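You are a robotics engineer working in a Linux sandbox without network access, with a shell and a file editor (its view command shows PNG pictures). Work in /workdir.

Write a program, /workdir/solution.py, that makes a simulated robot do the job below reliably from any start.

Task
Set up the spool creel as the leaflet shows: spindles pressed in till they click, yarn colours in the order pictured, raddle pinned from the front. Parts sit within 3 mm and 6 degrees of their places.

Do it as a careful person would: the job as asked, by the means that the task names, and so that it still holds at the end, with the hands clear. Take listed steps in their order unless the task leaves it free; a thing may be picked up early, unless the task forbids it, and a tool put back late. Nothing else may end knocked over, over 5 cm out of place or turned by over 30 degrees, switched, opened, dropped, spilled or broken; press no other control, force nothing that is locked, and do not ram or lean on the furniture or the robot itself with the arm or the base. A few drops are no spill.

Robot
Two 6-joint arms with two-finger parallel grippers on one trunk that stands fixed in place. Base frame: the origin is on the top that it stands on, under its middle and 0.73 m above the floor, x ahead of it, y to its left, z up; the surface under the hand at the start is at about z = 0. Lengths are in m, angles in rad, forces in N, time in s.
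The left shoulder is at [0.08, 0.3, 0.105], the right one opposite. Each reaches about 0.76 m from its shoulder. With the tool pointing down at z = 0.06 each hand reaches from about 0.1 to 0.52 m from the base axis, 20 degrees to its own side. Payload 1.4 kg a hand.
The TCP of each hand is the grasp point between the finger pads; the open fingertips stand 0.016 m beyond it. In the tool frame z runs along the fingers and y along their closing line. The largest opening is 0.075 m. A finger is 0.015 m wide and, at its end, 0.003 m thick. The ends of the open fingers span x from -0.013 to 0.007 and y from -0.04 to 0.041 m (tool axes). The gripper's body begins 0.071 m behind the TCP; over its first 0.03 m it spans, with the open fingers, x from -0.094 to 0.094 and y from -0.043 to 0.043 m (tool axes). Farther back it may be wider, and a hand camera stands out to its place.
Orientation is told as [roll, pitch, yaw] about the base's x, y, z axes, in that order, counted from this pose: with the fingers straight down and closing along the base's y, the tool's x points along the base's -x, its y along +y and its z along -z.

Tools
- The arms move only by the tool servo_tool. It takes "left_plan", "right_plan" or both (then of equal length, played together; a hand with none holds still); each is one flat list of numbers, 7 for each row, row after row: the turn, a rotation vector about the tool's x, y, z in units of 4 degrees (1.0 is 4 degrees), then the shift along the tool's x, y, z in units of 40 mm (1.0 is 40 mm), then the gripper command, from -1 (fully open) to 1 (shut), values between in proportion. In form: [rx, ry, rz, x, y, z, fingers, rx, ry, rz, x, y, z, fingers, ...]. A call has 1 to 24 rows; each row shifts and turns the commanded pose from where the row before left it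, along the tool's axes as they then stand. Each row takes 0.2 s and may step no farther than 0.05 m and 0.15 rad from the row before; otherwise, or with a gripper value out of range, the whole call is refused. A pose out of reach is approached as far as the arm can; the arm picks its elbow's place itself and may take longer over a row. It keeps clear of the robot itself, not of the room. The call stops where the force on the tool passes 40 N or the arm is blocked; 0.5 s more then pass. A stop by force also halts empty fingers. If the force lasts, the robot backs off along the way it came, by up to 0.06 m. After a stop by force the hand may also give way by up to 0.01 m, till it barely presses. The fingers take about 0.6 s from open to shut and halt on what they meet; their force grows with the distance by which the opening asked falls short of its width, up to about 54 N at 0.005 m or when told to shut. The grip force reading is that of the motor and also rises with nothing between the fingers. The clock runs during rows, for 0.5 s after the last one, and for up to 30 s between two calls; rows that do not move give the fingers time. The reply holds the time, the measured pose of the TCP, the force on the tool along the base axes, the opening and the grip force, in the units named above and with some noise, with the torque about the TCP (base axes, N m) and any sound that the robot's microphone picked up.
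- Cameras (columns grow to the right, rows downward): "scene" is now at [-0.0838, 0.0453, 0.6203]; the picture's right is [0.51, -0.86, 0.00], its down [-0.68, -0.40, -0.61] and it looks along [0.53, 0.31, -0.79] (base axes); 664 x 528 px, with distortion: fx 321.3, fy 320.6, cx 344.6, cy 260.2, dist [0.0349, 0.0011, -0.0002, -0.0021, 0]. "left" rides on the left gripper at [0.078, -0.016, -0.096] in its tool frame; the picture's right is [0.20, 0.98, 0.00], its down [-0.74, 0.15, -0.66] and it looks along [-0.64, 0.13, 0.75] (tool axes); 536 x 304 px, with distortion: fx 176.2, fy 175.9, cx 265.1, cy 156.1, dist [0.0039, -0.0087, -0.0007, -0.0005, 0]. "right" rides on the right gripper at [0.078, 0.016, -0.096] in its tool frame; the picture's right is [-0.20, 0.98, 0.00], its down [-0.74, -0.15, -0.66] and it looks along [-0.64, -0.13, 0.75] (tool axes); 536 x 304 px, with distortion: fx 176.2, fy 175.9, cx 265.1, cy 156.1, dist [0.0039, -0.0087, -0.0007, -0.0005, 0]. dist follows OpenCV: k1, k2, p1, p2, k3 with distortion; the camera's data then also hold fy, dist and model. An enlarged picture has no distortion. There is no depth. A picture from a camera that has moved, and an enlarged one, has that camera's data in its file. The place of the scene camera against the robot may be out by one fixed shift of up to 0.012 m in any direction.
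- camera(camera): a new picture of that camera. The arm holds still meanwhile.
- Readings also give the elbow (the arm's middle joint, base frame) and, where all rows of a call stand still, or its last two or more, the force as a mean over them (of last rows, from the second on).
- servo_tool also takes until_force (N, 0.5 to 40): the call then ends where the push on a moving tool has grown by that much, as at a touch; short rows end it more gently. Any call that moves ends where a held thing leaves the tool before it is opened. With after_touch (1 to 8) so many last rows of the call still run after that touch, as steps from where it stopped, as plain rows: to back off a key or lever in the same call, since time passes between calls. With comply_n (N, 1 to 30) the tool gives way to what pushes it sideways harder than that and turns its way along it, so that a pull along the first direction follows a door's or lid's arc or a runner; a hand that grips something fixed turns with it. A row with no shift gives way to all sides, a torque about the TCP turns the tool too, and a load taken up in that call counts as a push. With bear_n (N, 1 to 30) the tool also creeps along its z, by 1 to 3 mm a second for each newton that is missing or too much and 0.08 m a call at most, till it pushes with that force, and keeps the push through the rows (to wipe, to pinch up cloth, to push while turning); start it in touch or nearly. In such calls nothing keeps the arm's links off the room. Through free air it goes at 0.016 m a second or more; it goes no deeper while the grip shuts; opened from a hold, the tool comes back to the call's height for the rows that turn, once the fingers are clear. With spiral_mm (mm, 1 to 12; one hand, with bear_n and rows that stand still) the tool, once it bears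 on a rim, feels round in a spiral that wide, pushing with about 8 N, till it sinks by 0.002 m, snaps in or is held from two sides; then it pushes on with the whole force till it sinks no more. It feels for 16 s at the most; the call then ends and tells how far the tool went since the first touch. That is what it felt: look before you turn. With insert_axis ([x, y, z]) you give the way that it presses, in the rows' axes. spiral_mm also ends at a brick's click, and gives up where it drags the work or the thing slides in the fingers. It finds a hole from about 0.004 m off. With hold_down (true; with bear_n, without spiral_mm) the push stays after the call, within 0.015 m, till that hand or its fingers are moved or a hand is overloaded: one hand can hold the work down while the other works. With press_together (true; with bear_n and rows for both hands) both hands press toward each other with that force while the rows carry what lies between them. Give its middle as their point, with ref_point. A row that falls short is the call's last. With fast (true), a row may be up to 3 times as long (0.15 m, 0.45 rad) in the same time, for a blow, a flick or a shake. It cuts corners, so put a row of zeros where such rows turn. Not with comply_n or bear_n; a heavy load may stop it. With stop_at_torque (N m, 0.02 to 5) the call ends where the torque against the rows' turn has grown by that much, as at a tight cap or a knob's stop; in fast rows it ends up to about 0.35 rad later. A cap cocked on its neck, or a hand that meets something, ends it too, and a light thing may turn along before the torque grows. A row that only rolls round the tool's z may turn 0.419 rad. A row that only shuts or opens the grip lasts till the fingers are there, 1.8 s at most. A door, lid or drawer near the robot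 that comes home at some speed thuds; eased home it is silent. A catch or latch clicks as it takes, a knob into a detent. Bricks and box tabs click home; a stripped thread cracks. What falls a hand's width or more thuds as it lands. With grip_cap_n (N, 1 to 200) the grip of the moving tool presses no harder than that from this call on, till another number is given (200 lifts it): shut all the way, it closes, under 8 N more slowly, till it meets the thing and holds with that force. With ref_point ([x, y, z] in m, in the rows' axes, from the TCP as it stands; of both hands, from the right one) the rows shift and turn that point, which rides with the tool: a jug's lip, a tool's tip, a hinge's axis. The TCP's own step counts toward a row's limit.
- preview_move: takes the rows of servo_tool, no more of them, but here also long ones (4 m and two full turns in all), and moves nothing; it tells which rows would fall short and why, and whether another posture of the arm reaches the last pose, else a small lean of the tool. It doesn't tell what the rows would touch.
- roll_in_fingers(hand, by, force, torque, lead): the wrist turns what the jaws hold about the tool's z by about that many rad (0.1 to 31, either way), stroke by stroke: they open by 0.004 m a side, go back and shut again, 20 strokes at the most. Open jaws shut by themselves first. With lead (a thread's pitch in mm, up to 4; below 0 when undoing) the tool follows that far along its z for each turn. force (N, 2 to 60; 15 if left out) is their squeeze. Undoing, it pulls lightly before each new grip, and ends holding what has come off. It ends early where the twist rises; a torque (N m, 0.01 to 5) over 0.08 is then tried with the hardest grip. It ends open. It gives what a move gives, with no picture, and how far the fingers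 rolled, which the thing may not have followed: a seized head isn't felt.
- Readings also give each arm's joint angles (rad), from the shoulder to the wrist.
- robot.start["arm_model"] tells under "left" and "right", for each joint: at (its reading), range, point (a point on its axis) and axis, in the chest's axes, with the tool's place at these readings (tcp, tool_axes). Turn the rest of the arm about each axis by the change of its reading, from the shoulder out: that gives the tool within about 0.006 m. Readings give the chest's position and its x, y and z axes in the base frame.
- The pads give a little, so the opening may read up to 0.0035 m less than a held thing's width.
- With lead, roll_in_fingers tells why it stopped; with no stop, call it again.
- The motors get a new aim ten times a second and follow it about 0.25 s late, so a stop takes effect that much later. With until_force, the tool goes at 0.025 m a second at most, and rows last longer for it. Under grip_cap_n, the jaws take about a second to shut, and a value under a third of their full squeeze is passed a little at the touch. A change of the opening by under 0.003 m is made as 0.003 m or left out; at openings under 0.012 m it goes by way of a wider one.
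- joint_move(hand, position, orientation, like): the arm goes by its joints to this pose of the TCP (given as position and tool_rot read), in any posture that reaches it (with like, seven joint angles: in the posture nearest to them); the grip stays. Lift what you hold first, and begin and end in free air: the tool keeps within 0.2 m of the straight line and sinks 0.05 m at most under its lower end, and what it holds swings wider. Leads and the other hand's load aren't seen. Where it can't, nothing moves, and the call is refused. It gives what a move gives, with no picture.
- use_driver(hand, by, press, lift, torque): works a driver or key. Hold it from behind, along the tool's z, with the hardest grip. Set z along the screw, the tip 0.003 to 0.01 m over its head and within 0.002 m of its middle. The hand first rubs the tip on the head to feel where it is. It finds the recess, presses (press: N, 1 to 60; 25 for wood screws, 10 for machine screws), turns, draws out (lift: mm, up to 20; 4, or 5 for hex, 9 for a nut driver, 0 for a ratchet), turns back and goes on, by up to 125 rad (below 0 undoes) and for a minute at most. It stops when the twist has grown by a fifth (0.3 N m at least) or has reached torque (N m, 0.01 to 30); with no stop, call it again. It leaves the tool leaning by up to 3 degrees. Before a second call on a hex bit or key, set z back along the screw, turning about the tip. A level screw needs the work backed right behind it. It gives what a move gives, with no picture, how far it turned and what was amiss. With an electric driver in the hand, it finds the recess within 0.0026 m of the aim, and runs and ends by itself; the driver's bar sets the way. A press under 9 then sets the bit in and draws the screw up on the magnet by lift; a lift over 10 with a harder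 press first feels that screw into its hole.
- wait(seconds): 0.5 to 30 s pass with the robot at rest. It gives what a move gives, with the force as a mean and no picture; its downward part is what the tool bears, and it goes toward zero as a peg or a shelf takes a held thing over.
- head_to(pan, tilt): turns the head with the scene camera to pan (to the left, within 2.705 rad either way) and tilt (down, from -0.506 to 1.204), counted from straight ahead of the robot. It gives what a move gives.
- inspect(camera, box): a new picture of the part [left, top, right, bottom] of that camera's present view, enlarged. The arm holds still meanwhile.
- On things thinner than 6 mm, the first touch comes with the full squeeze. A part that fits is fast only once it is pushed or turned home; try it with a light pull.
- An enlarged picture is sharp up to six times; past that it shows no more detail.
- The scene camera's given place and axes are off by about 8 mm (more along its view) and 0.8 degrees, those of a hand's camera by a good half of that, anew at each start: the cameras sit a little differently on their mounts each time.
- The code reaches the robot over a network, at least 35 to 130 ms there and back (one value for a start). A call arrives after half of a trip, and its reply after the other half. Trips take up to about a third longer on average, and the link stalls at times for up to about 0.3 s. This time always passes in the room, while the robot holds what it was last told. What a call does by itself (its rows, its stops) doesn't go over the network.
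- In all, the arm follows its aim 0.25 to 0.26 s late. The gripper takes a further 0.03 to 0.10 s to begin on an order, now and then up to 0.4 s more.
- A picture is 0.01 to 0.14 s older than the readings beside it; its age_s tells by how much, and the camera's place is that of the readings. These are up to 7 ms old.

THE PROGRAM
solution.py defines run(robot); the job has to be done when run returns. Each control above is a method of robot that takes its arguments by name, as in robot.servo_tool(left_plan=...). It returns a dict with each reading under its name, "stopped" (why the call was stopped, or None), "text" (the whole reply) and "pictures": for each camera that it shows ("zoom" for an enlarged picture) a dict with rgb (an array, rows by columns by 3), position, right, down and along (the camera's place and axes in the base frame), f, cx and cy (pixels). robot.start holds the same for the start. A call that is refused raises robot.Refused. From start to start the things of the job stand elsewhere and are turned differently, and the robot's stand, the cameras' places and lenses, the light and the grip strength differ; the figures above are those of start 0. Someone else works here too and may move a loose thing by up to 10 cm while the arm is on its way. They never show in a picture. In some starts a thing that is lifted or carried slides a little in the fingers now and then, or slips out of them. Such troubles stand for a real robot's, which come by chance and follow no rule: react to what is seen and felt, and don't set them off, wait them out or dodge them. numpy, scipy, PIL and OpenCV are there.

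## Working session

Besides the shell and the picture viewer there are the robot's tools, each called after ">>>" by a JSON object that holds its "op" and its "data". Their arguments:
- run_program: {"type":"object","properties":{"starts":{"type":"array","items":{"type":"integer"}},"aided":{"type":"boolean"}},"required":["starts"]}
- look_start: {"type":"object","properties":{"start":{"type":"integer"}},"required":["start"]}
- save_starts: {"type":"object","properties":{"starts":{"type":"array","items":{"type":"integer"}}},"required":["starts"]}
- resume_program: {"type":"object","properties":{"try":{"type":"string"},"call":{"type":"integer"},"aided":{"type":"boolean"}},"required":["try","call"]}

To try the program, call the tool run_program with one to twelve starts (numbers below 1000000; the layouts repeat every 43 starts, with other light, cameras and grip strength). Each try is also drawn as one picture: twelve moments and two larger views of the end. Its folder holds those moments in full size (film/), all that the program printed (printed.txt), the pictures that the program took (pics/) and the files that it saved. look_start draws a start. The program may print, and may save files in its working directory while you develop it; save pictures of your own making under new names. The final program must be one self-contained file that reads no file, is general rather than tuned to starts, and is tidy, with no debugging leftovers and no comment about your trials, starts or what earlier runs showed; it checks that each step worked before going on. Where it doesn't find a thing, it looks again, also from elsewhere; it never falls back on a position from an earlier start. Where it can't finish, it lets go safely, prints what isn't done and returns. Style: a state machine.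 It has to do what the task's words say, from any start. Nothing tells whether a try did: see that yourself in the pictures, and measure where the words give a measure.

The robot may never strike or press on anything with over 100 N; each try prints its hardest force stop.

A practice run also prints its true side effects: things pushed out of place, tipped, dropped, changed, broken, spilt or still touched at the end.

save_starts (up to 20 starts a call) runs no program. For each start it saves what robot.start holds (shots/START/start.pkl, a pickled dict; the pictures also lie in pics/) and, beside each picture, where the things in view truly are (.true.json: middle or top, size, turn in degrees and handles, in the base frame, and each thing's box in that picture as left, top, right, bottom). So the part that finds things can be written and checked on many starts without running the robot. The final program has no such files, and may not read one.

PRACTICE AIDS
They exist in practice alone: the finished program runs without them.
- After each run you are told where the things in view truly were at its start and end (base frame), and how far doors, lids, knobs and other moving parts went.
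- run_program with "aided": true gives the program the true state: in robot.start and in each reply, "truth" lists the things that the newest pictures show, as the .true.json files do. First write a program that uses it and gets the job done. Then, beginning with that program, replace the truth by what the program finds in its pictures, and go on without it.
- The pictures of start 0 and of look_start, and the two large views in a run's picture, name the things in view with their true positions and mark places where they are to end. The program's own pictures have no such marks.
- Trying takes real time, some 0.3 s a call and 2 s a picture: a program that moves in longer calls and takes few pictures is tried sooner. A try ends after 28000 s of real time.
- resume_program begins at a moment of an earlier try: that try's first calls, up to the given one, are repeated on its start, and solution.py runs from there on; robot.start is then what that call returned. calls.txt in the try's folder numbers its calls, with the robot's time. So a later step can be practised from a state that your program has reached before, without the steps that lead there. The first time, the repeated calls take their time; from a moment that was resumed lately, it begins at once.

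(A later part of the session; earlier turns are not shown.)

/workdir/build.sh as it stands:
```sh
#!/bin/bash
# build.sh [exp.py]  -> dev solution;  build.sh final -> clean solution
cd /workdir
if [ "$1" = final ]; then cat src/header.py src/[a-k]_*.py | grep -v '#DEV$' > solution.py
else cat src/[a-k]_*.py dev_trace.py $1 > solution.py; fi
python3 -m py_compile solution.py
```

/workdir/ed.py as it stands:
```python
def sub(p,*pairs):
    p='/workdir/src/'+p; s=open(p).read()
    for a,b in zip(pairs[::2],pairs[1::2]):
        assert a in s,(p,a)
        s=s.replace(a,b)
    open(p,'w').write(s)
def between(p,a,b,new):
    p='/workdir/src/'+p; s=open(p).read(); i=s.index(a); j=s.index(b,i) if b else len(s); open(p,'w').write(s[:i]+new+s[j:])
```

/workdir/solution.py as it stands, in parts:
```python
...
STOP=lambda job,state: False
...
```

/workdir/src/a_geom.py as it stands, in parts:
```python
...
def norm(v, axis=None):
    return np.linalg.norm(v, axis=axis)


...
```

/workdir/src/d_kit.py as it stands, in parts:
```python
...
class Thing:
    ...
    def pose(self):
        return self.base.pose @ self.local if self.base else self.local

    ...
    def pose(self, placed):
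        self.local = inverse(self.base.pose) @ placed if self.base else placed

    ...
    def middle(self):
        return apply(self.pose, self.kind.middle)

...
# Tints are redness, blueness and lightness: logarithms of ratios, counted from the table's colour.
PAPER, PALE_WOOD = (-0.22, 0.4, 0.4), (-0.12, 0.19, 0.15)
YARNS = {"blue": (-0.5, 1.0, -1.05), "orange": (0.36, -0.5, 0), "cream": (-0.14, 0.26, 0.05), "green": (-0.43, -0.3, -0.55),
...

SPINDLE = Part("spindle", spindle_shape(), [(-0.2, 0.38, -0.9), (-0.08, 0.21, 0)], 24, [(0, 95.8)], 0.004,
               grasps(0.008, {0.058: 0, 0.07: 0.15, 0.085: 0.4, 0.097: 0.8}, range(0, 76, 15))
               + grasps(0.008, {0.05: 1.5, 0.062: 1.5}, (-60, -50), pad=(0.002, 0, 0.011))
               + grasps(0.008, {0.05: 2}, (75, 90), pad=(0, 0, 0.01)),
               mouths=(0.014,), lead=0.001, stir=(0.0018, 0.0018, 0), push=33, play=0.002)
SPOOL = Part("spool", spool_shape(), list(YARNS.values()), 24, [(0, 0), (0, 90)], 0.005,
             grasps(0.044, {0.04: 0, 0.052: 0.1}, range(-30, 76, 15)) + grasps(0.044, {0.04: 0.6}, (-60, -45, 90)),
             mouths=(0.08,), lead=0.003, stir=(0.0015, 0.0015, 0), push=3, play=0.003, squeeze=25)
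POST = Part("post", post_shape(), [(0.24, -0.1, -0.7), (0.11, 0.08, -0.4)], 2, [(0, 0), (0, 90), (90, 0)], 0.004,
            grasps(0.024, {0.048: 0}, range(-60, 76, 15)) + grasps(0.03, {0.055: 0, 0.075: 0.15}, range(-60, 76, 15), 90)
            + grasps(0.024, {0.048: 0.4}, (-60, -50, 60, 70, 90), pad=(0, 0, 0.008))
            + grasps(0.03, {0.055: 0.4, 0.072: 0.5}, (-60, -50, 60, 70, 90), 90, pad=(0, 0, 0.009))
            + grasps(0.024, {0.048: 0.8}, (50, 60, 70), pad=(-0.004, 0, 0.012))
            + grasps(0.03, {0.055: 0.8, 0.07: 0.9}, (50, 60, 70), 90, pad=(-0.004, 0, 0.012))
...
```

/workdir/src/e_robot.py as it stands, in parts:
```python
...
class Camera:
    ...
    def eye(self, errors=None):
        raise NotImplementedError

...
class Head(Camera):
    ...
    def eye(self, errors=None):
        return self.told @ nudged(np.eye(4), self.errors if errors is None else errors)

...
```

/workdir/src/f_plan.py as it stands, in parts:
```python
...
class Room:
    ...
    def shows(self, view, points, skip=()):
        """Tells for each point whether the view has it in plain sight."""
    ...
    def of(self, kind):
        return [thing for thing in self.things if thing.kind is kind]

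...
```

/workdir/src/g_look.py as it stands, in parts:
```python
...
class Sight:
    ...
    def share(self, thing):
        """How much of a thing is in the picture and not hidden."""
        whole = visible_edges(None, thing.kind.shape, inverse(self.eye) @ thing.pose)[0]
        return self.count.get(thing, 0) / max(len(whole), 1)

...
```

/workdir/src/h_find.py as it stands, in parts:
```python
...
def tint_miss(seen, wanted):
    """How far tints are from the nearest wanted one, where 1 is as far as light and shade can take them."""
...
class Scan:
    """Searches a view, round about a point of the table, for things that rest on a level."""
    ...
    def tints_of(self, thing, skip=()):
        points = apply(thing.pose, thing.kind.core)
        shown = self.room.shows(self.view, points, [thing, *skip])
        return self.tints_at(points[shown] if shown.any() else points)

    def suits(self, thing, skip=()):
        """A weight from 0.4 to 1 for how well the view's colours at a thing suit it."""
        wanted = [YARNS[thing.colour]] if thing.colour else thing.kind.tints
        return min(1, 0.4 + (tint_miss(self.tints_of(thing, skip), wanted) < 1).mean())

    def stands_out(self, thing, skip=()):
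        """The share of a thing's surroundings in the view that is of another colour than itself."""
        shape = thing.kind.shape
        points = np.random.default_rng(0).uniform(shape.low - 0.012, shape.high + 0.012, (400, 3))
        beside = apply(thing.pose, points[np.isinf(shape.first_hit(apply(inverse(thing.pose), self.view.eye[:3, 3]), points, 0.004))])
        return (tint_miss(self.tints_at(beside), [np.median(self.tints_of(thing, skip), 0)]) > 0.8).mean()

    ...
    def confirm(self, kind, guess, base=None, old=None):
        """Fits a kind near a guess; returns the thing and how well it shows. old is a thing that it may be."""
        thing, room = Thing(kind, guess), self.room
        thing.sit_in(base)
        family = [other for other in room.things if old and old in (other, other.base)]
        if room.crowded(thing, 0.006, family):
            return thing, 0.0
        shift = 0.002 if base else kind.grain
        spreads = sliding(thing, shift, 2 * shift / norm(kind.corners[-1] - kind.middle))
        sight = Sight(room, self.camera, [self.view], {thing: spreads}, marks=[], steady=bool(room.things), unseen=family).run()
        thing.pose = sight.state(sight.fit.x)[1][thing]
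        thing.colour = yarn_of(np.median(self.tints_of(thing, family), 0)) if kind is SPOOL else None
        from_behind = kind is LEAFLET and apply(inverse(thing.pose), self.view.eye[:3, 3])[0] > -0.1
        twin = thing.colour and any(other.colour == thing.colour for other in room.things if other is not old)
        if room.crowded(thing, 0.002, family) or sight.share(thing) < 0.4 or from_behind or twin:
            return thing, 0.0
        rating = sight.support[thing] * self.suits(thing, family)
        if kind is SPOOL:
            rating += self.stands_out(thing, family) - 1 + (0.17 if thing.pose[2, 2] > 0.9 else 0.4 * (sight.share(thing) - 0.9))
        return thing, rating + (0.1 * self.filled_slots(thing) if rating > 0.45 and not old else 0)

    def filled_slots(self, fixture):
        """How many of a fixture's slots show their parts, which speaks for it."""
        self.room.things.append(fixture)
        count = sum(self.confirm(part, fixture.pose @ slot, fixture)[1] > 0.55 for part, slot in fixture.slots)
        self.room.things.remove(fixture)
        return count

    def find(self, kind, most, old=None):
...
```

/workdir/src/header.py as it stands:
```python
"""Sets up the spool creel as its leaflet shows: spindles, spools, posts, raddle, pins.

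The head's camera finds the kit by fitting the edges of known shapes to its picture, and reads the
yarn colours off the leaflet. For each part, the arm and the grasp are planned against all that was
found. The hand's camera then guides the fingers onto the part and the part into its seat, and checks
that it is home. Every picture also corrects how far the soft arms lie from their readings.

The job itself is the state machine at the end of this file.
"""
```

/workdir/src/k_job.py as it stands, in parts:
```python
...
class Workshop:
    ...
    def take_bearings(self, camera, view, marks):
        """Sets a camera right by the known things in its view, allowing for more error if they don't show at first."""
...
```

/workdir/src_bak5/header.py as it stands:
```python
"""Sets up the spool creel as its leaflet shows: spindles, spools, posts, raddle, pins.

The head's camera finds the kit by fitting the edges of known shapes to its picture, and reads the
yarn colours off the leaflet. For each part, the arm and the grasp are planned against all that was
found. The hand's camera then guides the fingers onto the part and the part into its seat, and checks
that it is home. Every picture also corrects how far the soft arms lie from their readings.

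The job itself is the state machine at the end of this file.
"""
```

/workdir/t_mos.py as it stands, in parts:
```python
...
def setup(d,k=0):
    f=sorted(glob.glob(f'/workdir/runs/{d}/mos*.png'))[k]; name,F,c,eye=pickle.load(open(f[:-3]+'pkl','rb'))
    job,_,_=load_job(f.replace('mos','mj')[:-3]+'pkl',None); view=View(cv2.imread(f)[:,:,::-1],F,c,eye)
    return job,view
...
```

```bash
cd /workdir; cat > /tmp/e1.py <<'E'
from ed import *
between('h_find.py','''        rating = sight.support[thing] * self.suits(thing, family)''','''    def filled_slots''','''        rating = sight.support[thing] * self.suits(thing, family)
        if kind is SPOOL:
            rating += self.stands_out(thing, family) - 1 + (0.17 if thing.pose[2, 2] > 0.9 else 0.4 * (sight.share(thing) - 0.9))
        elif kind is POST:
            rating += 0.5 * (self.stands_out(thing, family) - 0.8)
        elif kind is SPINDLE and not base:
            rating *= min(1, 4 * (tint_miss(self.tints_of(thing, family), [BLACK]) < 1).mean())
        elif rating > 0.45 and not old:
            rating += 0.1 * self.filled_slots(thing)
        return thing, rating

''')
sub('d_kit.py','PAPER, PALE_WOOD = (-0.22, 0.4, 0.4), (-0.12, 0.19, 0.15)','PAPER, PALE_WOOD, BLACK = (-0.22, 0.4, 0.4), (-0.12, 0.19, 0.15), (-0.2, 0.38, -0.9)','[(-0.2, 0.38, -0.9), (-0.08, 0.21, 0)]','[BLACK, (-0.08, 0.21, 0)]')
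E
PYTHONPATH=. python3 /tmp/e1.py; ./build.sh >/dev/null; cat > /tmp/o15.py <<'E'
import sys; A=sys.argv[1:]
exec(open('/workdir/t_mos.py').read().split("if __name__")[0])
for d in A:
  fs=sorted(glob.glob(f'/workdir/runs/{d}/mos*.png')); out=[]
  j1,_=setup(d,1)
  for k in range(min(len(fs),6)):
    job,view=setup(d,k); w=job.shop
    if k==0: w.room.things[:]=j1.room.things; w.board=j1.shop.board; w.head.errors=j1.shop.head.errors; view.eye=w.head.eye()
    room=w.room; cam=min(w.arms+[w.head],key=lambda a: norm(a.eye()[:3,3]-view.eye[:3,3]))
    if k: w.take_bearings(cam,view,[t for t in room.things if not any(t is a.held for a in w.arms)])
    for t in room.of(SPINDLE):
        if room.shows(view,t.middle[None],[t])[0]:
            scan=Scan(room,cam,view,t.middle,0.2)
            out.append('%s%s%.2f'%('T' if t.base else 'F','H' if cam is w.head else 'h',(tint_miss(scan.tints_of(t),[BLACK])<1).mean()))
  print(d,' '.join(out),flush=True)
E
python3 /tmp/o15.py 050_start57 050_start1 050_start41 046_start98 050_start2 | cut -c1-420
```

```text
050_start57 TH0.59 TH0.76 TH0.62 Th0.90 Th0.79 Th0.79 Th0.88 Fh0.00 Th0.79 Th0.84 Th0.78 Fh0.04
050_start1 TH0.78 TH0.64 TH0.56 TH0.72 TH0.71 TH0.76 Th0.78 Th0.72 Th0.83 Th0.81 Th0.78 TH0.53 TH0.59 TH0.50 TH0.55 TH0.43 TH0.53 TH0.59 TH0.50
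050_start41 TH0.71 TH0.74 TH0.69 TH0.59 TH0.67 TH0.66 Th0.90 Th0.93 Th0.76 Th0.86 Th0.76 Th0.83
046_start98 TH0.74 TH0.74 TH0.72 FH0.60 FH0.59 FH0.61 TH0.74 TH0.74 TH0.72 FH0.84 FH0.59 FH0.58
050_start2 TH0.74 TH0.74 TH0.74 TH0.74 TH0.64 TH0.74 Th0.88 Th0.76 Th0.76 Th0.76 Th0.72
```

```bash
cd /workdir; ./build.sh; grep -c "STOP\b" solution.py; rm -f runs/04[0-6]*/fit*.jpg
```

```text
2
```

>>> {"op": "run_program", "data": {"starts": [44,82,60,79,57,78,46,75,52,56], "aided": true}}

```text
start 44: the program ran to its end; ended at 1110 s after 888 calls; force stops 0; side effects: none; picture: runs/051_start44/film.png
truly, at the start (base frame, m): blue warp spool middle [0.269, 0.616, 0.034], turned -89.0 degrees; orange warp spool middle [0.051, 0.518, 0.034], turned 61.0 degrees; cream warp spool middle [0.372, 0.621, 0.034], turned -70.0 degrees; green warp spool middle [0.042, 0.651, 0.034], turned -163.0 degrees; yellow warp spool middle [0.155, 0.558, 0.034], turned -98.0 degrees; red warp spool middle [0.321, 0.522, 0.034], turned 85.0 degrees; forked post middle [0.126, 0.035, 0.043], turned -140.0 degrees; forked post middle [0.252, -0.169, 0.043], turned 3.0 degrees; raddle middle [0.385, 0.35, 0.025], turned -91.0 degrees; locking pin middle [0.196, -0.043, 0.028], turned -90.0 degrees; locking pin middle [0.196, -0.097, 0.028], turned -90.0 degrees; spool spindle middle [0.313, 0.08, 0.057], turned -90.0 degrees; spool spindle middle [0.313, 0.01, 0.057], turned -90.0 degrees; spool spindle middle [0.313, -0.06, 0.057], turned -90.0 degrees; spool spindle middle [0.383, 0.08, 0.057], turned -90.0 degrees; spool spindle middle [0.383, 0.01, 0.057], turned -90.0 degrees
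truly, at the end (base frame, m): blue warp spool middle [0.316, 0.436, 0.07], turned -103.0 degrees; orange warp spool middle [0.258, 0.386, 0.07], turned 1.0 degrees; cream warp spool middle [0.316, 0.335, 0.07], turned -100.0 degrees; green warp spool middle [0.257, 0.286, 0.07], turned 136.0 degrees; yellow warp spool middle [0.316, 0.235, 0.07], turned 173.0 degrees; red warp spool middle [0.259, 0.185, 0.07], turned 10.0 degrees; forked post middle [0.196, 0.445, 0.051], turned 90.0 degrees; forked post middle [0.196, 0.175, 0.051], turned 90.0 degrees; raddle middle [0.196, 0.31, 0.085], turned -90.0 degrees; locking pin middle [0.189, 0.175, 0.081], turned -87.0 degrees; locking pin middle [0.189, 0.445, 0.081], turned -90.0 degrees; spool spindle middle [0.316, 0.235, 0.063], turned -60.0 degrees; spool spindle middle [0.258, 0.385, 0.063], turned 0.0 degrees; spool spindle middle [0.316, 0.335, 0.063], turned 1.0 degrees; spool spindle middle [0.316, 0.435, 0.063], turned -45.0 degrees; spool spindle middle [0.258, 0.285, 0.063], turned -16.0 degrees
The creel is set up.

start 82: the program ran to its end; ended at 946 s after 775 calls; force stops 0; side effects: sc post1 is still touched; picture: runs/051_start82/film.png
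truly, at the start (base frame, m): blue warp spool middle [0.334, 0.691, 0.034], turned -95.0 degrees; orange warp spool middle [0.103, 0.492, 0.034], turned -64.0 degrees; cream warp spool middle [0.447, 0.682, 0.034], turned 175.0 degrees; green warp spool middle [0.129, 0.719, 0.034], turned -115.0 degrees; yellow warp spool middle [0.245, 0.611, 0.034], turned -108.0 degrees; red warp spool middle [0.478, 0.559, 0.034], turned -104.0 degrees; forked post middle [0.387, -0.107, 0.043], turned -24.0 degrees; forked post middle [0.099, 0.428, 0.043], turned -31.0 degrees; raddle middle [0.483, 0.361, 0.025], turned -88.0 degrees; locking pin middle [0.246, 0.007, 0.028], turned -90.0 degrees; locking pin middle [0.246, -0.047, 0.028], turned -90.0 degrees; spool spindle middle [0.363, 0.13, 0.057], turned -90.0 degrees; spool spindle middle [0.363, 0.06, 0.057], turned -90.0 degrees; spool spindle middle [0.363, -0.01, 0.057], turned -90.0 degrees; spool spindle middle [0.433, 0.13, 0.057], turned -90.0 degrees; spool spindle middle [0.433, 0.06, 0.057], turned -90.0 degrees
truly, at the end (base frame, m): blue warp spool middle [0.367, 0.485, 0.07], turned -156.0 degrees; orange warp spool middle [0.308, 0.434, 0.07], turned -58.0 degrees; cream warp spool middle [0.367, 0.385, 0.07], turned 142.0 degrees; green warp spool middle [0.309, 0.335, 0.07], turned 169.0 degrees; yellow warp spool middle [0.365, 0.285, 0.07], turned 176.0 degrees; red warp spool middle [0.308, 0.235, 0.07], turned -165.0 degrees; forked post middle [0.246, 0.495, 0.051], turned 90.0 degrees; forked post middle [0.092, 0.416, 0.044], turned -25.0 degrees; raddle middle [0.483, 0.361, 0.025], turned -88.0 degrees; locking pin middle [0.246, 0.007, 0.028], turned -90.0 degrees; locking pin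 middle [0.246, -0.047, 0.028], turned -90.0 degrees; spool spindle middle [0.366, 0.285, 0.063], turned -74.0 degrees; spool spindle middle [0.308, 0.435, 0.063], turned -30.0 degrees; spool spindle middle [0.366, 0.485, 0.063], turned -45.0 degrees; spool spindle middle [0.366, 0.385, 0.063], turned -59.0 degrees; spool spindle middle [0.308, 0.235, 0.063], turned -60.0 degrees
Setback in 'look_round': the leaflet can't be read
Setback in 'look_round': the leaflet can't be read
Setback in 'reach': there is no room for the fingers at the post
Setback in 'grasp': the post is not where it was
Setback in 'reach': there is no room for the fingers at the post
Setback in 'grasp': the post is not where it was
Setback in 'reach': there is no room for the fingers at the post
Setback in 'grasp': the post is not where it was
Setback in 'reach': there is no room for the fingers at the post
Setback in 'grasp': the post is not where it was
Setback in 'reach': there is no room for the fingers at the post
Not done: right post, raddle, left pin, right pin

start 60: the program ran to its end; ended at 757 s after 587 calls; force stops 0; side effects: none; picture: runs/051_start60/film.png
truly, at the start (base frame, m): blue warp spool middle [0.337, 0.482, 0.034], turned -101.0 degrees; cream warp spool middle [0.477, 0.497, 0.034], turned -107.0 degrees; green warp spool middle [0.224, 0.601, 0.034], turned -66.0 degrees; yellow warp spool middle [0.322, 0.384, 0.034], turned -88.0 degrees; red warp spool middle [0.426, 0.417, 0.034], turned 108.0 degrees; forked post middle [0.201, -0.08, 0.043], turned -31.0 degrees; forked post middle [0.029, -0.087, 0.043], turned 21.0 degrees; raddle middle [0.432, 0.123, 0.025], turned -88.0 degrees; locking pin middle [0.246, -0.193,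 0.028], turned -90.0 degrees; locking pin middle [0.246, -0.247, 0.028], turned -90.0 degrees; spool spindle middle [0.363, -0.07, 0.057], turned -90.0 degrees; spool spindle middle [0.363, -0.14, 0.057], turned -90.0 degrees; spool spindle middle [0.363, -0.21, 0.057], turned -90.0 degrees; spool spindle middle [0.433, -0.07, 0.057], turned -90.0 degrees; spool spindle middle [0.433, -0.14, 0.057], turned -90.0 degrees; spool spindle middle [0.433, -0.21, 0.057], turned -90.0 degrees
truly, at the end (base frame, m): blue warp spool middle [0.367, 0.285, 0.07], turned 170.0 degrees; orange warp spool middle [0.309, 0.235, 0.07], turned 137.0 degrees; cream warp spool middle [0.366, 0.185, 0.07], turned -135.0 degrees; green warp spool middle [0.309, 0.135, 0.07], turned -155.0 degrees; yellow warp spool middle [0.367, 0.085, 0.07], turned -161.0 degrees; red warp spool middle [0.307, 0.035, 0.07], turned 53.0 degrees; forked post middle [0.246, 0.295, 0.051], turned 90.0 degrees; forked post middle [0.029, -0.087, 0.043], turned 21.0 degrees; raddle middle [0.432, 0.123, 0.025], turned -88.0 degrees; locking pin middle [0.246, -0.193, 0.028], turned -90.0 degrees; locking pin middle [0.246, -0.247, 0.028], turned -90.0 degrees; spool spindle middle [0.366, 0.285, 0.063], turned -29.0 degrees; spool spindle middle [0.366, 0.085, 0.063], turned -60.0 degrees; spool spindle middle [0.308, 0.235, 0.063], turned -30.0 degrees; spool spindle middle [0.366, 0.185, 0.063], turned -74.0 degrees; spool spindle middle [0.308, 0.135, 0.063], turned -75.0 degrees
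Setback in 'free_part': no grasp gets a part to the right post
Setback in 'free_part': no grasp gets a part to the right post
Setback in 'free_part': no grasp gets a part to the right post
Setback in 'free_part': no grasp gets a part to the right post
Setback in 'free_part': no grasp gets a part to the right post
Setback in 'free_part': no grasp gets a part to the right post
Setback in 'free_part': no grasp gets a part to the right post
Setback in 'free_part': no grasp gets a part to the right post
Setback in 'free_part': no grasp gets a part to the right post
Not done: right post, raddle, left pin, right pin

start 79: the program ran to its end; ended at 1479 s after 1160 calls; force stops 0; side effects: none; picture: runs/051_start79/film.png
truly, at the start (base frame, m): blue warp spool middle [0.305, 0.681, 0.034], turned -81.0 degrees; orange warp spool middle [0.138, 0.5, 0.034], turned 71.0 degrees; cream warp spool middle [0.398, 0.685, 0.034], turned -103.0 degrees; green warp spool middle [0.136, 0.639, 0.034], turned -75.0 degrees; yellow warp spool middle [0.275, 0.593, 0.034], turned 94.0 degrees; red warp spool middle [0.385, 0.613, 0.034], turned -101.0 degrees; forked post middle [0.38, -0.092, 0.043], turned -66.0 degrees; forked post middle [0.141, 0.039, 0.012], turned 37.0 degrees; raddle middle [0.458, 0.36, 0.027], turned -90.0 degrees; locking pin middle [0.246, 0.007, 0.028], turned -90.0 degrees; locking pin middle [0.246, -0.047, 0.028], turned -90.0 degrees; spool spindle middle [0.363, 0.13, 0.057], turned -90.0 degrees; spool spindle middle [0.363, 0.06, 0.057], turned -90.0 degrees; spool spindle middle [0.363, -0.01, 0.057], turned -90.0 degrees; spool spindle middle [0.433, 0.13, 0.057], turned -90.0 degrees; spool spindle middle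 [0.433, 0.06, 0.057], turned -90.0 degrees
truly, at the end (base frame, m): blue warp spool middle [0.366, 0.486, 0.07], turned -82.0 degrees; orange warp spool middle [0.308, 0.436, 0.07], turned 26.0 degrees; cream warp spool middle [0.366, 0.385, 0.07], turned -144.0 degrees; green warp spool middle [0.308, 0.335, 0.07], turned -150.0 degrees; yellow warp spool middle [0.365, 0.285, 0.07], turned 34.0 degrees; red warp spool middle [0.307, 0.235, 0.07], turned -131.0 degrees; forked post middle [0.246, 0.495, 0.051], turned 90.0 degrees; forked post middle [0.246, 0.225, 0.051], turned -89.0 degrees; raddle middle [0.246, 0.36, 0.085], turned -90.0 degrees; locking pin middle [0.239, 0.224, 0.081], turned -82.0 degrees; locking pin middle [0.239, 0.495, 0.081], turned -91.0 degrees; spool spindle middle [0.366, 0.285, 0.063], turned -76.0 degrees; spool spindle middle [0.308, 0.435, 0.063], turned -29.0 degrees; spool spindle middle [0.308, 0.335, 0.063], turned -30.0 degrees; spool spindle middle [0.366, 0.485, 0.063], turned -45.0 degrees; spool spindle middle [0.366, 0.385, 0.063], turned -60.0 degrees
Setback in 'set_down': the arm was stopped on its way
Setback in 'insert': the post doesn't go in
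The creel is set up.

start 57: the program ran to its end; ended at 1113 s after 927 calls; force stops 0; side effects: none; picture: runs/051_start57/film.png
truly, at the start (base frame, m): blue warp spool middle [0.307, 0.676, 0.034], turned -103.0 degrees; orange warp spool middle [0.162, 0.534, 0.034], turned -99.0 degrees; cream warp spool middle [0.518, 0.632, 0.034], turned -68.0 degrees; green warp spool middle [0.253, 0.777, 0.034], turned -56.0 degrees; yellow warp spool middle [0.283, 0.574, 0.034], turned -92.0 degrees; red warp spool middle [0.395, 0.589, 0.034], turned -101.0 degrees; forked post middle [0.313, 0.025, 0.043], turned -122.0 degrees; forked post middle [0.309, 0.113, 0.043], turned -55.0 degrees; raddle middle [0.458, 0.36, 0.027], turned -90.0 degrees; locking pin middle [0.246, 0.007, 0.028], turned -90.0 degrees; locking pin middle [0.246, -0.047, 0.028], turned -90.0 degrees; spool spindle middle [0.363, 0.13, 0.057], turned -90.0 degrees; spool spindle middle [0.363, 0.06, 0.057], turned -90.0 degrees; spool spindle middle [0.363, -0.01, 0.057], turned -90.0 degrees; spool spindle middle [0.433, 0.13, 0.057], turned -90.0 degrees; spool spindle middle [0.433, 0.06, 0.057], turned -90.0 degrees
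truly, at the end (base frame, m): blue warp spool middle [0.366, 0.484, 0.07], turned -112.0 degrees; orange warp spool middle [0.307, 0.435, 0.07], turned -144.0 degrees; cream warp spool middle [0.367, 0.385, 0.07], turned -98.0 degrees; green warp spool middle [0.308, 0.335, 0.07], turned -123.0 degrees; yellow warp spool middle [0.365, 0.285, 0.07], turned -152.0 degrees; red warp spool middle [0.308, 0.235, 0.07], turned -117.0 degrees; forked post middle [0.246, 0.225, 0.051], turned -90.0 degrees; forked post middle [0.246, 0.495, 0.051], turned 90.0 degrees; raddle middle [0.246, 0.36, 0.085], turned -90.0 degrees; locking pin middle [0.24, 0.495, 0.081], turned -91.0 degrees; locking pin middle [0.239, 0.225, 0.081], turned -88.0 degrees; spool spindle middle [0.308, 0.235, 0.063], turned -122.0 degrees; spool spindle middle [0.308, 0.335, 0.063], turned -45.0 degrees; spool spindle middle [0.308, 0.435, 0.063], turned -45.0 degrees; spool spindle middle [0.366, 0.485, 0.063], turned -45.0 degrees; spool spindle middle [0.366, 0.385, 0.063], turned -60.0 degrees
Setback in 'carry': the arm was stopped on its way
Setback in 'reach': the green spool is not where it was
The creel is set up.

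start 78: the program ran to its end; ended at 1158 s after 926 calls; force stops 0; side effects: none; picture: runs/051_start78/film.png
truly, at the start (base frame, m): blue warp spool middle [0.324, 0.394, 0.034], turned -89.0 degrees; orange warp spool middle [0.155, 0.217, 0.034], turned -112.0 degrees; cream warp spool middle [0.424, 0.405, 0.034], turned -79.0 degrees; green warp spool middle [0.143, 0.427, 0.034], turned -80.0 degrees; yellow warp spool middle [0.271, 0.299, 0.034], turned 144.0 degrees; red warp spool middle [0.447, 0.295, 0.034], turned -70.0 degrees; forked post middle [0.535, -0.214, 0.043], turned 70.0 degrees; forked post middle [0.184, -0.201, 0.043], turned 30.0 degrees; raddle middle [0.458, 0.06, 0.027], turned -90.0 degrees; locking pin middle [0.246, -0.293, 0.028], turned -90.0 degrees; locking pin middle [0.246, -0.347, 0.028], turned -90.0 degrees; spool spindle middle [0.363, -0.17, 0.057], turned -90.0 degrees; spool spindle middle [0.363, -0.24, 0.057], turned -90.0 degrees; spool spindle middle [0.363, -0.31, 0.057], turned -90.0 degrees; spool spindle middle [0.433, -0.17, 0.057], turned -90.0 degrees; spool spindle middle [0.433, -0.24, 0.057], turned -90.0 degrees
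truly, at the end (base frame, m): blue warp spool middle [0.366, 0.185, 0.07], turned 166.0 degrees; orange warp spool middle [0.309, 0.135, 0.07], turned 97.0 degrees; cream warp spool middle [0.366, 0.086, 0.07], turned -124.0 degrees; green warp spool middle [0.308, 0.035, 0.07], turned -141.0 degrees; yellow warp spool middle [0.366, -0.015, 0.07], turned 144.0 degrees; red warp spool middle [0.308, -0.065, 0.07], turned -115.0 degrees; forked post middle [0.246, -0.075, 0.051], turned 90.0 degrees; forked post middle [0.246, 0.195, 0.051], turned 90.0 degrees; raddle middle [0.247, 0.061, 0.085], turned -90.0 degrees; locking pin middle [0.239, 0.195, 0.081], turned -90.0 degrees; locking pin middle [0.24, -0.075, 0.081], turned -91.0 degrees; spool spindle middle [0.308, 0.035, 0.063], turned -61.0 degrees; spool spindle middle [0.366, 0.185, 0.063], turned -45.0 degrees; spool spindle middle [0.366, 0.085, 0.063], turned -45.0 degrees; spool spindle middle [0.308, -0.065, 0.063], turned -60.0 degrees; spool spindle middle [0.366, -0.015, 0.063], turned -45.0 degrees
The creel is set up.

start 46: the program ran to its end; ended at 311 s after 191 calls; force stops 0; side effects: none; picture: runs/051_start46/film.png
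truly, at the start (base frame, m): blue warp spool middle [0.335, 0.488, 0.034], turned -62.0 degrees; orange warp spool middle [0.156, 0.341, 0.034], turned -83.0 degrees; cream warp spool middle [0.44, 0.521, 0.034], turned -104.0 degrees; green warp spool middle [0.125, 0.466, 0.034], turned -84.0 degrees; yellow warp spool middle [0.317, 0.401, 0.034], turned 5.0 degrees; red warp spool middle [0.443, 0.378, 0.034], turned -83.0 degrees; forked post middle [0.159, 0.114, 0.043], turned 69.0 degrees; forked post middle [0.298, -0.115, 0.043], turned -99.0 degrees; raddle middle [0.458, 0.16, 0.027], turned -90.0 degrees; locking pin middle [0.246, -0.193, 0.028], turned -90.0 degrees; locking pin middle [0.246, -0.247, 0.028], turned -90.0 degrees; spool spindle middle [0.363, -0.07, 0.057], turned -90.0 degrees; spool spindle middle [0.363, -0.14, 0.057], turned -90.0 degrees; spool spindle middle [0.363, -0.21, 0.057], turned -90.0 degrees; spool spindle middle [0.433, -0.07, 0.057], turned -90.0 degrees; spool spindle middle [0.433, -0.14, 0.057], turned -90.0 degrees
truly, at the end (base frame, m): blue warp spool middle [0.335, 0.488, 0.034], turned -62.0 degrees; orange warp spool middle [0.156, 0.341, 0.034], turned -83.0 degrees; cream warp spool middle [0.44, 0.521, 0.034], turned -104.0 degrees; green warp spool middle [0.125, 0.466, 0.034], turned -84.0 degrees; yellow warp spool middle [0.317, 0.401, 0.034], turned 5.0 degrees; red warp spool middle [0.443, 0.378, 0.034], turned -83.0 degrees; forked post middle [0.159, 0.114, 0.043], turned 69.0 degrees; forked post middle [0.298, -0.115, 0.043], turned -99.0 degrees; raddle middle [0.458, 0.16, 0.027], turned -90.0 degrees; locking pin middle [0.246, -0.193, 0.028], turned -90.0 degrees; locking pin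 middle [0.246, -0.247, 0.028], turned -90.0 degrees; spool spindle middle [0.363, -0.07, 0.057], turned -90.0 degrees; spool spindle middle [0.363, -0.14, 0.057], turned -90.0 degrees; spool spindle middle [0.363, -0.21, 0.057], turned -90.0 degrees; spool spindle middle [0.366, 0.285, 0.063], turned -45.0 degrees; spool spindle middle [0.365, 0.185, 0.063], turned -61.0 degrees
Setback in 'free_part': no grasp gets a part to the spindle 2
Setback in 'free_part': no grasp gets a part to the spindle 4
Setback in 'free_part': no grasp gets a part to the spindle 6
Setback in 'free_part': no grasp gets a part to the spindle 2
Setback in 'free_part': no grasp gets a part to the spindle 4
Setback in 'free_part': no grasp gets a part to the spindle 6
Setback in 'free_part': no grasp gets a part to the spindle 2
Setback in 'free_part': no grasp gets a part to the spindle 4
Setback in 'free_part': no grasp gets a part to the spindle 6
Setback in 'free_part': no grasp gets a part to the spindle 2
Setback in 'free_part': no grasp gets a part to the spindle 4
Setback in 'free_part': no grasp gets a part to the spindle 6
Setback in 'free_part': no grasp gets a part to the spindle 2
Setback in 'free_part': no grasp gets a part to the spindle 4
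Setback in 'free_part': no grasp gets a part to the spindle 6
Setback in 'free_part': no grasp gets a part to the spindle 2
Setback in 'free_part': no grasp gets a part to the spindle 4
Setback in 'free_part': no grasp gets a part to the spindle 6
Setback in 'free_part': no grasp gets a part to the spindle 2
Setback in 'free_part': no grasp gets a part to the spindle 4
Setback in 'free_part': no grasp gets a part to the spindle 6
Setback in 'free_part': no grasp gets a part to the spindle 2
Setback in 'free_part': no grasp gets a part to the spindle 4
Setback in 'free_part': no grasp gets a part to the spindle 6
Setback in 'free_part': no grasp gets a part to the spindle 2
Not done: spindle 2, spindle 4, spindle 6, blue spool, cream spool, yellow spool, orange spool, green spool, red spool, left post, right post, raddle, left pin, right pin

start 75: the program ran to its end; ended at 1326 s after 1077 calls; force stops 0; side effects: none; picture: runs/051_start75/film.png
truly, at the start (base frame, m): blue warp spool middle [0.345, 0.683, 0.034], turned -72.0 degrees; orange warp spool middle [0.128, 0.559, 0.034], turned -71.0 degrees; cream warp spool middle [0.431, 0.696, 0.034], turned -104.0 degrees; green warp spool middle [0.157, 0.803, 0.034], turned -36.0 degrees; yellow warp spool middle [0.245, 0.619, 0.034], turned -85.0 degrees; red warp spool middle [0.383, 0.608, 0.034], turned -106.0 degrees; forked post middle [0.303, 0.005, 0.043], turned -178.0 degrees; raddle middle [0.42, 0.398, 0.025], turned -91.0 degrees; locking pin middle [0.246, 0.007, 0.028], turned -90.0 degrees; locking pin middle [0.246, -0.047, 0.028], turned -90.0 degrees; spool spindle middle [0.363, 0.13, 0.057], turned -90.0 degrees; spool spindle middle [0.363, 0.06, 0.057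], turned -90.0 degrees; spool spindle middle [0.363, -0.01, 0.057], turned -90.0 degrees; spool spindle middle [0.433, 0.13, 0.057], turned -90.0 degrees; spool spindle middle [0.433, 0.06, 0.057], turned -90.0 degrees; spool spindle middle [0.433, -0.01, 0.057], turned -90.0 degrees
truly, at the end (base frame, m): blue warp spool middle [0.367, 0.485, 0.07], turned -132.0 degrees; orange warp spool middle [0.308, 0.436, 0.07], turned -116.0 degrees; cream warp spool middle [0.365, 0.385, 0.07], turned -119.0 degrees; green warp spool middle [0.307, 0.335, 0.07], turned -111.0 degrees; yellow warp spool middle [0.366, 0.285, 0.07], turned -176.0 degrees; red warp spool middle [0.308, 0.235, 0.07], turned -152.0 degrees; forked post middle [0.246, 0.495, 0.051], turned -90.0 degrees; forked post middle [0.246, 0.225, 0.051], turned 91.0 degrees; raddle middle [0.246, 0.359, 0.085], turned -90.0 degrees; locking pin middle [0.24, 0.225, 0.081], turned -78.0 degrees; locking pin middle [0.239, 0.495, 0.081], turned -90.0 degrees; spool spindle middle [0.366, 0.285, 0.063], turned -74.0 degrees; spool spindle middle [0.308, 0.435, 0.063], turned -15.0 degrees; spool spindle middle [0.308, 0.235, 0.063], turned -94.0 degrees; spool spindle middle [0.366, 0.485, 0.063], turned -44.0 degrees; spool spindle middle [0.366, 0.385, 0.063], turned -60.0 degrees
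Setback in 'insert': the post doesn't go in
The creel is set up.

start 52: the program ran to its end; ended at 1063 s after 883 calls; force stops 0; side effects: none; picture: runs/051_start52/film.png
truly, at the start (base frame, m): blue warp spool middle [0.322, 0.078, 0.034], turned -79.0 degrees; orange warp spool middle [0.103, -0.07, 0.034], turned -110.0 degrees; cream warp spool middle [0.48, 0.005, 0.034], turned -64.0 degrees; green warp spool middle [0.159, 0.05, 0.034], turned -88.0 degrees; yellow warp spool middle [0.329, -0.022, 0.034], turned -85.0 degrees; red warp spool middle [0.396, -0.01, 0.034], turned -91.0 degrees; forked post middle [0.152, -0.169, 0.043], turned -20.0 degrees; forked post middle [0.148, -0.426, 0.043], turned 131.0 degrees; raddle middle [0.431, -0.24, 0.025], turned -94.0 degrees; locking pin middle [0.246, -0.593, 0.028], turned -90.0 degrees; locking pin middle [0.246, -0.647, 0.028], turned -90.0 degrees; spool spindle middle [0.363, -0.47, 0.057], turned -90.0 degrees; spool spindle middle [0.363, -0.54, 0.057], turned -90.0 degrees; spool spindle middle [0.363, -0.61, 0.057], turned -90.0 degrees; spool spindle middle [0.433, -0.47, 0.057], turned -90.0 degrees; spool spindle middle [0.433, -0.54, 0.057], turned -90.0 degrees
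truly, at the end (base frame, m): blue warp spool middle [0.366, -0.115, 0.07], turned -111.0 degrees; orange warp spool middle [0.309, -0.165, 0.07], turned -80.0 degrees; cream warp spool middle [0.366, -0.215, 0.07], turned -79.0 degrees; green warp spool middle [0.308, -0.265, 0.07], turned -130.0 degrees; yellow warp spool middle [0.366, -0.315, 0.07], turned -115.0 degrees; red warp spool middle [0.307, -0.365, 0.07], turned -136.0 degrees; forked post middle [0.246, -0.105, 0.051], turned 89.0 degrees; forked post middle [0.246, -0.375, 0.051], turned 90.0 degrees; raddle middle [0.246, -0.24, 0.085], turned -90.0 degrees; locking pin middle [0.239, -0.374, 0.081], turned -89.0 degrees; locking pin middle [0.24, -0.105, 0.081], turned -89.0 degrees; spool spindle middle [0.366, -0.315, 0.063], turned -74.0 degrees; spool spindle middle [0.308, -0.165, 0.063], turned -30.0 degrees; spool spindle middle [0.308, -0.265, 0.063], turned -30.0 degrees; spool spindle middle [0.366, -0.215, 0.063], turned -59.0 degrees; spool spindle middle [0.308, -0.365, 0.063], turned -60.0 degrees
The creel is set up.

start 56: the program ran to its end; ended at 1296 s after 1060 calls; force stops 0; side effects: none; picture: runs/051_start56/film.png
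truly, at the start (base frame, m): blue warp spool middle [0.33, 0.278, 0.034], turned -102.0 degrees; orange warp spool middle [0.115, 0.159, 0.034], turned -90.0 degrees; cream warp spool middle [0.503, 0.288, 0.034], turned -123.0 degrees; green warp spool middle [0.204, 0.386, 0.034], turned 161.0 degrees; yellow warp spool middle [0.186, 0.192, 0.034], turned -99.0 degrees; red warp spool middle [0.361, 0.18, 0.034], turned -102.0 degrees; forked post middle [0.131, -0.208, 0.043], turned 168.0 degrees; forked post middle [0.118, -0.056, 0.043], turned -23.0 degrees; raddle middle [0.497, -0.027, 0.025], turned -87.0 degrees; locking pin middle [0.246, -0.393, 0.028], turned -90.0 degrees; locking pin middle [0.246, -0.447, 0.028], turned -90.0 degrees; spool spindle middle [0.363, -0.27, 0.057], turned -90.0 degrees; spool spindle middle [0.363, -0.34, 0.057], turned -90.0 degrees; spool spindle middle [0.363, -0.41, 0.057], turned -90.0 degrees; spool spindle middle [0.433, -0.27, 0.057], turned -90.0 degrees; spool spindle middle [0.433, -0.34, 0.057], turned -90.0 degrees
truly, at the end (base frame, m): blue warp spool middle [0.366, 0.084, 0.07], turned -132.0 degrees; orange warp spool middle [0.308, 0.034, 0.07], turned -105.0 degrees; cream warp spool middle [0.366, -0.014, 0.07], turned -152.0 degrees; green warp spool middle [0.308, -0.064, 0.07], turned 40.0 degrees; yellow warp spool middle [0.366, -0.114, 0.07], turned -144.0 degrees; red warp spool middle [0.309, -0.166, 0.07], turned -147.0 degrees; forked post middle [0.246, -0.175, 0.051], turned 90.0 degrees; forked post middle [0.246, 0.095, 0.051], turned 90.0 degrees; raddle middle [0.246, -0.04, 0.085], turned -90.0 degrees; locking pin middle [0.24, -0.174, 0.081], turned -90.0 degrees; locking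 pin middle [0.24, 0.095, 0.081], turned -89.0 degrees; spool spindle middle [0.366, 0.085, 0.063], turned -45.0 degrees; spool spindle middle [0.308, 0.035, 0.063], turned -30.0 degrees; spool spindle middle [0.308, -0.065, 0.063], turned -30.0 degrees; spool spindle middle [0.366, -0.015, 0.063], turned -45.0 degrees; spool spindle middle [0.366, -0.115, 0.063], turned -60.0 degrees
Setback in 'grasp': the cream spool is not where it was
Setback in 'insert': the yellow spool doesn't go home
Setback in 'insert': the cream spool doesn't show in the fingers
Setback in 'insert': the cream spool doesn't show in the fingers
The creel is set up.
```

```bash
cd /workdir; rm -rf runs/051*/pics; grep -E "FOUND|CHOOSE" runs/051_start46/out.txt | cut -c1-110 | head -40; ls runs/051_start46 | grep -E "ck|mos.*png" | tr '\n' ' '; cat ck.py | cut -c1-200
```

```text
[18 22s] FOUND base 0.88 [296. 154.  12.] yaw 1  
[18 22s] FOUND leaflet 0.81 [596. 235. 125.] yaw -5  
[18 22s] FOUND post holder 0.81 [ 235. -104.    9.] yaw 1  
[18 22s] FOUND post 0.91 [148. 107.  43.] yaw 159  
[18 22s] FOUND post 0.90 [ 290. -120.   43.] yaw 171  
[18 22s] FOUND pin block 0.99 [ 243. -226.   20.] yaw 0  
[18 22s] FOUND spindle rack 0.94 [ 425. -145.    9.] yaw 1  
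[18 22s] FOUND raddle 0.87 [449. 156.  27.] yaw 1  
[18 22s] FOUND spindle 0.89 [ 425. -145.   57.] yaw 1  in spindle rack
[18 22s] FOUND spindle 0.88 [ 426. -215.   57.] yaw 1  in spindle rack
[18 22s] FOUND spindle 0.77 [425. -75.  57.] yaw 1  in spindle rack
[18 22s] FOUND spindle 0.69 [492.  69.   9.] yaw -100 lying 
[18 22s] FOUND pin 0.82 [ 238. -200.   27.] yaw 180 lying in pin block
[18 22s] FOUND pin 0.82 [ 239. -254.   27.] yaw 180 lying in pin block
[18 22s] FOUND raddle rests 0.69 [450. 156.   9.] yaw -179  
[18 22s] FOUND blue spool 1.06 [321. 482.  34.] yaw 0  
[18 22s] FOUND red spool 1.03 [430. 374.  34.] yaw 0  
[18 22s] FOUND purple spool 1.02 [219. 474.  34.] yaw 0  
[18 22s] FOUND orange spool 0.96 [143. 334.  34.] yaw 0  
[18 22s] FOUND pink spool 0.95 [309. 549.  34.] yaw 0  
[18 22s] FOUND cream spool 0.92 [425. 516.  34.] yaw 0  
[18 22s] FOUND yellow spool 0.81 [304. 396.  34.] yaw 0  
[30 62s] FOUND green spool 0.94 [112. 459.  34.] yaw 0  
[46 99s] FOUND spindle rack 0.77 [ 472. -475.    9.] yaw 69  
[46 99s] FOUND spindle 0.62 [ 439. -492.    9.] yaw 156 lying 
[46 99s] CHOOSE spindle 1 left tilt 45 w8 at [ 0.  0. 58.] cost 1.6 
[97 172s] CHOOSE spindle 3 left tilt 45 w8 at [ 0.  0. 58.] cost 1.2 
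[144 221s] CHOOSE spindle 5 left tilt 60 w8 at [ 0.  0. 85.] cost 2.3 
ck0046.pkl ck0075.pkl ck0078.pkl ck0097.pkl ck0117.pkl ck0119.pkl ck0144.pkl ck0165.pkl ck0167.pkl ck0188.pkl mos0018.png mos0030.png mos0046.png """python3 ck.py RUNDIR callno [filter]: why a seat has no grasp, from a saved job"""
import sys,glob
ARGS=sys.argv[1:]; sys.argv=sys.argv[:1]
exec(open('/workdir/why.py').read())
def load(d,n):
    f=max((f for f in glob.glob(f'/workdir/runs/{d}/ck*.pkl') if int(f[-8:-4])<=n)); job,name,_=load_job(f,None); return job
def culprit(room,arm,q,opening,load=None,skip=(),seats=()):
    q=np.atleast_2d(q); base=room.clearance(arm,q,opening,load,skip,seats).min()
    c=room.clutter; room.clutter=None; nc=room.clearance(arm,q,opening,load,skip,seats).min(); free=room.clearance(arm,q,opening,load,room.things,seats).min()
    if nc>base+1e-6: r='clutter'
    elif free<=base+1e-6:
        low=min((apply(arm.tool(x),finger_balls(opening)[:,:3])[:,2]-finger_balls(opening)[:,3]).min() for x in q); r='table' if low<=base+1e-5 else 'self'
    else: r=min((t for t in room.things if t not in skip),key=lambda t:room.clearance(arm,q,opening,load,[u for u in room.things if u is not t],seats).min()).name
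    room.clutter=c; return '%s %.1f'%(r,base*1000)
if ARGS:
    job=load(ARGS[0],int(ARGS[1])); print(job.seat.name,[(t.name,(t.middle*1000).round().tolist()) for t in job.room.things if t.kind in(job.seat.kind,RESTS,LEAFLET,BLOCK)])
    import re; table(job,lambda g:re.search(ARGS[2] if len(ARGS)>2 else '.',describe(g)))
```

```bash
cd /workdir; grep -E "FOUND (post|leaf)|found\? (post|leaf)|CHOOSE.*post|SETBACK|leaflet \[" runs/051_start82/out.txt | cut -c1-150 | head -40
```

```text
[18 21s] FOUND leaflet 0.81 [621. 340. 125.] yaw -1  
[18 21s] FOUND post holder 0.90 [235.  89.   9.] yaw -1  
[18 21s]    found? post 0.22 [239.  59.  45.] yaw -2  in post holder
[18 21s]    found? post 0.57 [ 377. -124.   43.] yaw 65  
[18 21s] leaflet ['purple', 'orange', 'cream', 'yellow', 'yellow', 'red'] [1.25 1.01 0.35 0.9  0.72 0.99]
[30 61s]    found? post 0.18 [239. 125.  45.] yaw 1  in post holder
[30 61s] FOUND post 0.63 [ 95. 418.  43.] yaw 59  
[44 84s]    found? post 0.00 [235. 121.  45.] yaw -1  in post holder
[44 84s]    found? post 0.46 [152. 971.  15.] yaw -2 lying 
[60 114s]    found? post -0.03 [239.  57.  45.] yaw -5  in post holder
[60 114s] FOUND post 0.70 [482. -76.  15.] yaw -153 lying 
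[60 114s] FOUND post 0.89 [ 377. -122.   43.] yaw 69  
[69 136s]    found? post 0.00 [235. 121.  45.] yaw -1  in post holder
[69 136s]    found? post 0.35 [448.  43.  43.] yaw 133  
[69 136s] leaflet ['blue', 'orange', 'cream', 'yellow', 'yellow', 'red'] [0.95 0.62 0.58 1.21 0.7  0.85]
[69 136s] SETBACK look_round the leaflet can't be read
[75 140s]    found? post 0.00 [235. 121.  45.] yaw -1  in post holder
[75 140s]    found? post 0.38 [448.  43.  43.] yaw 133  
[75 140s] leaflet ['blue', 'orange', 'cream', 'yellow', 'yellow', 'red'] [0.94 0.59 0.58 1.2  0.69 0.89]
[75 140s] SETBACK look_round the leaflet can't be read
[81 145s]    found? post 0.00 [235. 121.  45.] yaw -1  in post holder
[81 145s]    found? post 0.39 [421. 125.  43.] yaw 155  
[81 145s] leaflet ['blue', 'orange', 'cream', 'green', 'yellow', 'red'] [0.91 0.63 0.62 1.21 0.76 0.87]
[578 679s] CHOOSE left post left tilt -30 w24 at [ 0.  0. 48.] cost 3.4 
[631 733s]    found? post 0.25 [239.  60.  45.] yaw -1  in post holder
[631 733s] FOUND post 0.79 [234. 470.  67.] yaw -1  
[631 733s] CHOOSE right post left tilt 15 w30 at [ 0.  1. 87.] cost 7.1 
[634 750s] SETBACK reach there is no room for the fingers at the post
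[634 750s] CHOOSE right post left tilt -0 w30 at [ 0.  3. 86.] cost 7.2 
[644 757s] SETBACK grasp the post is not where it was
[651 765s]    found? post 0.00 [244. 482.  51.] yaw -1  in base
[651 765s]    found? post 0.61 [440. 455.  15.] yaw -149 lying 
[657 772s]    found? post 0.00 [244. 482.  51.] yaw -1  in base
[657 772s]    found? post 0.51 [332. 398.  67.] yaw 141  
[669 784s]    found? post 0.23 [239.  60.  45.] yaw -1  in post holder
[669 784s] FOUND post 0.79 [234. 470.  67.] yaw -0  
[669 784s] CHOOSE right post left tilt 15 w30 at [ 0.  1. 87.] cost 7.6 
[672 802s] SETBACK reach there is no room for the fingers at the post
[672 802s] CHOOSE right post left tilt -0 w30 at [ 0.  3. 86.] cost 7.4 
[678 806s] SETBACK grasp the post is not where it was
```

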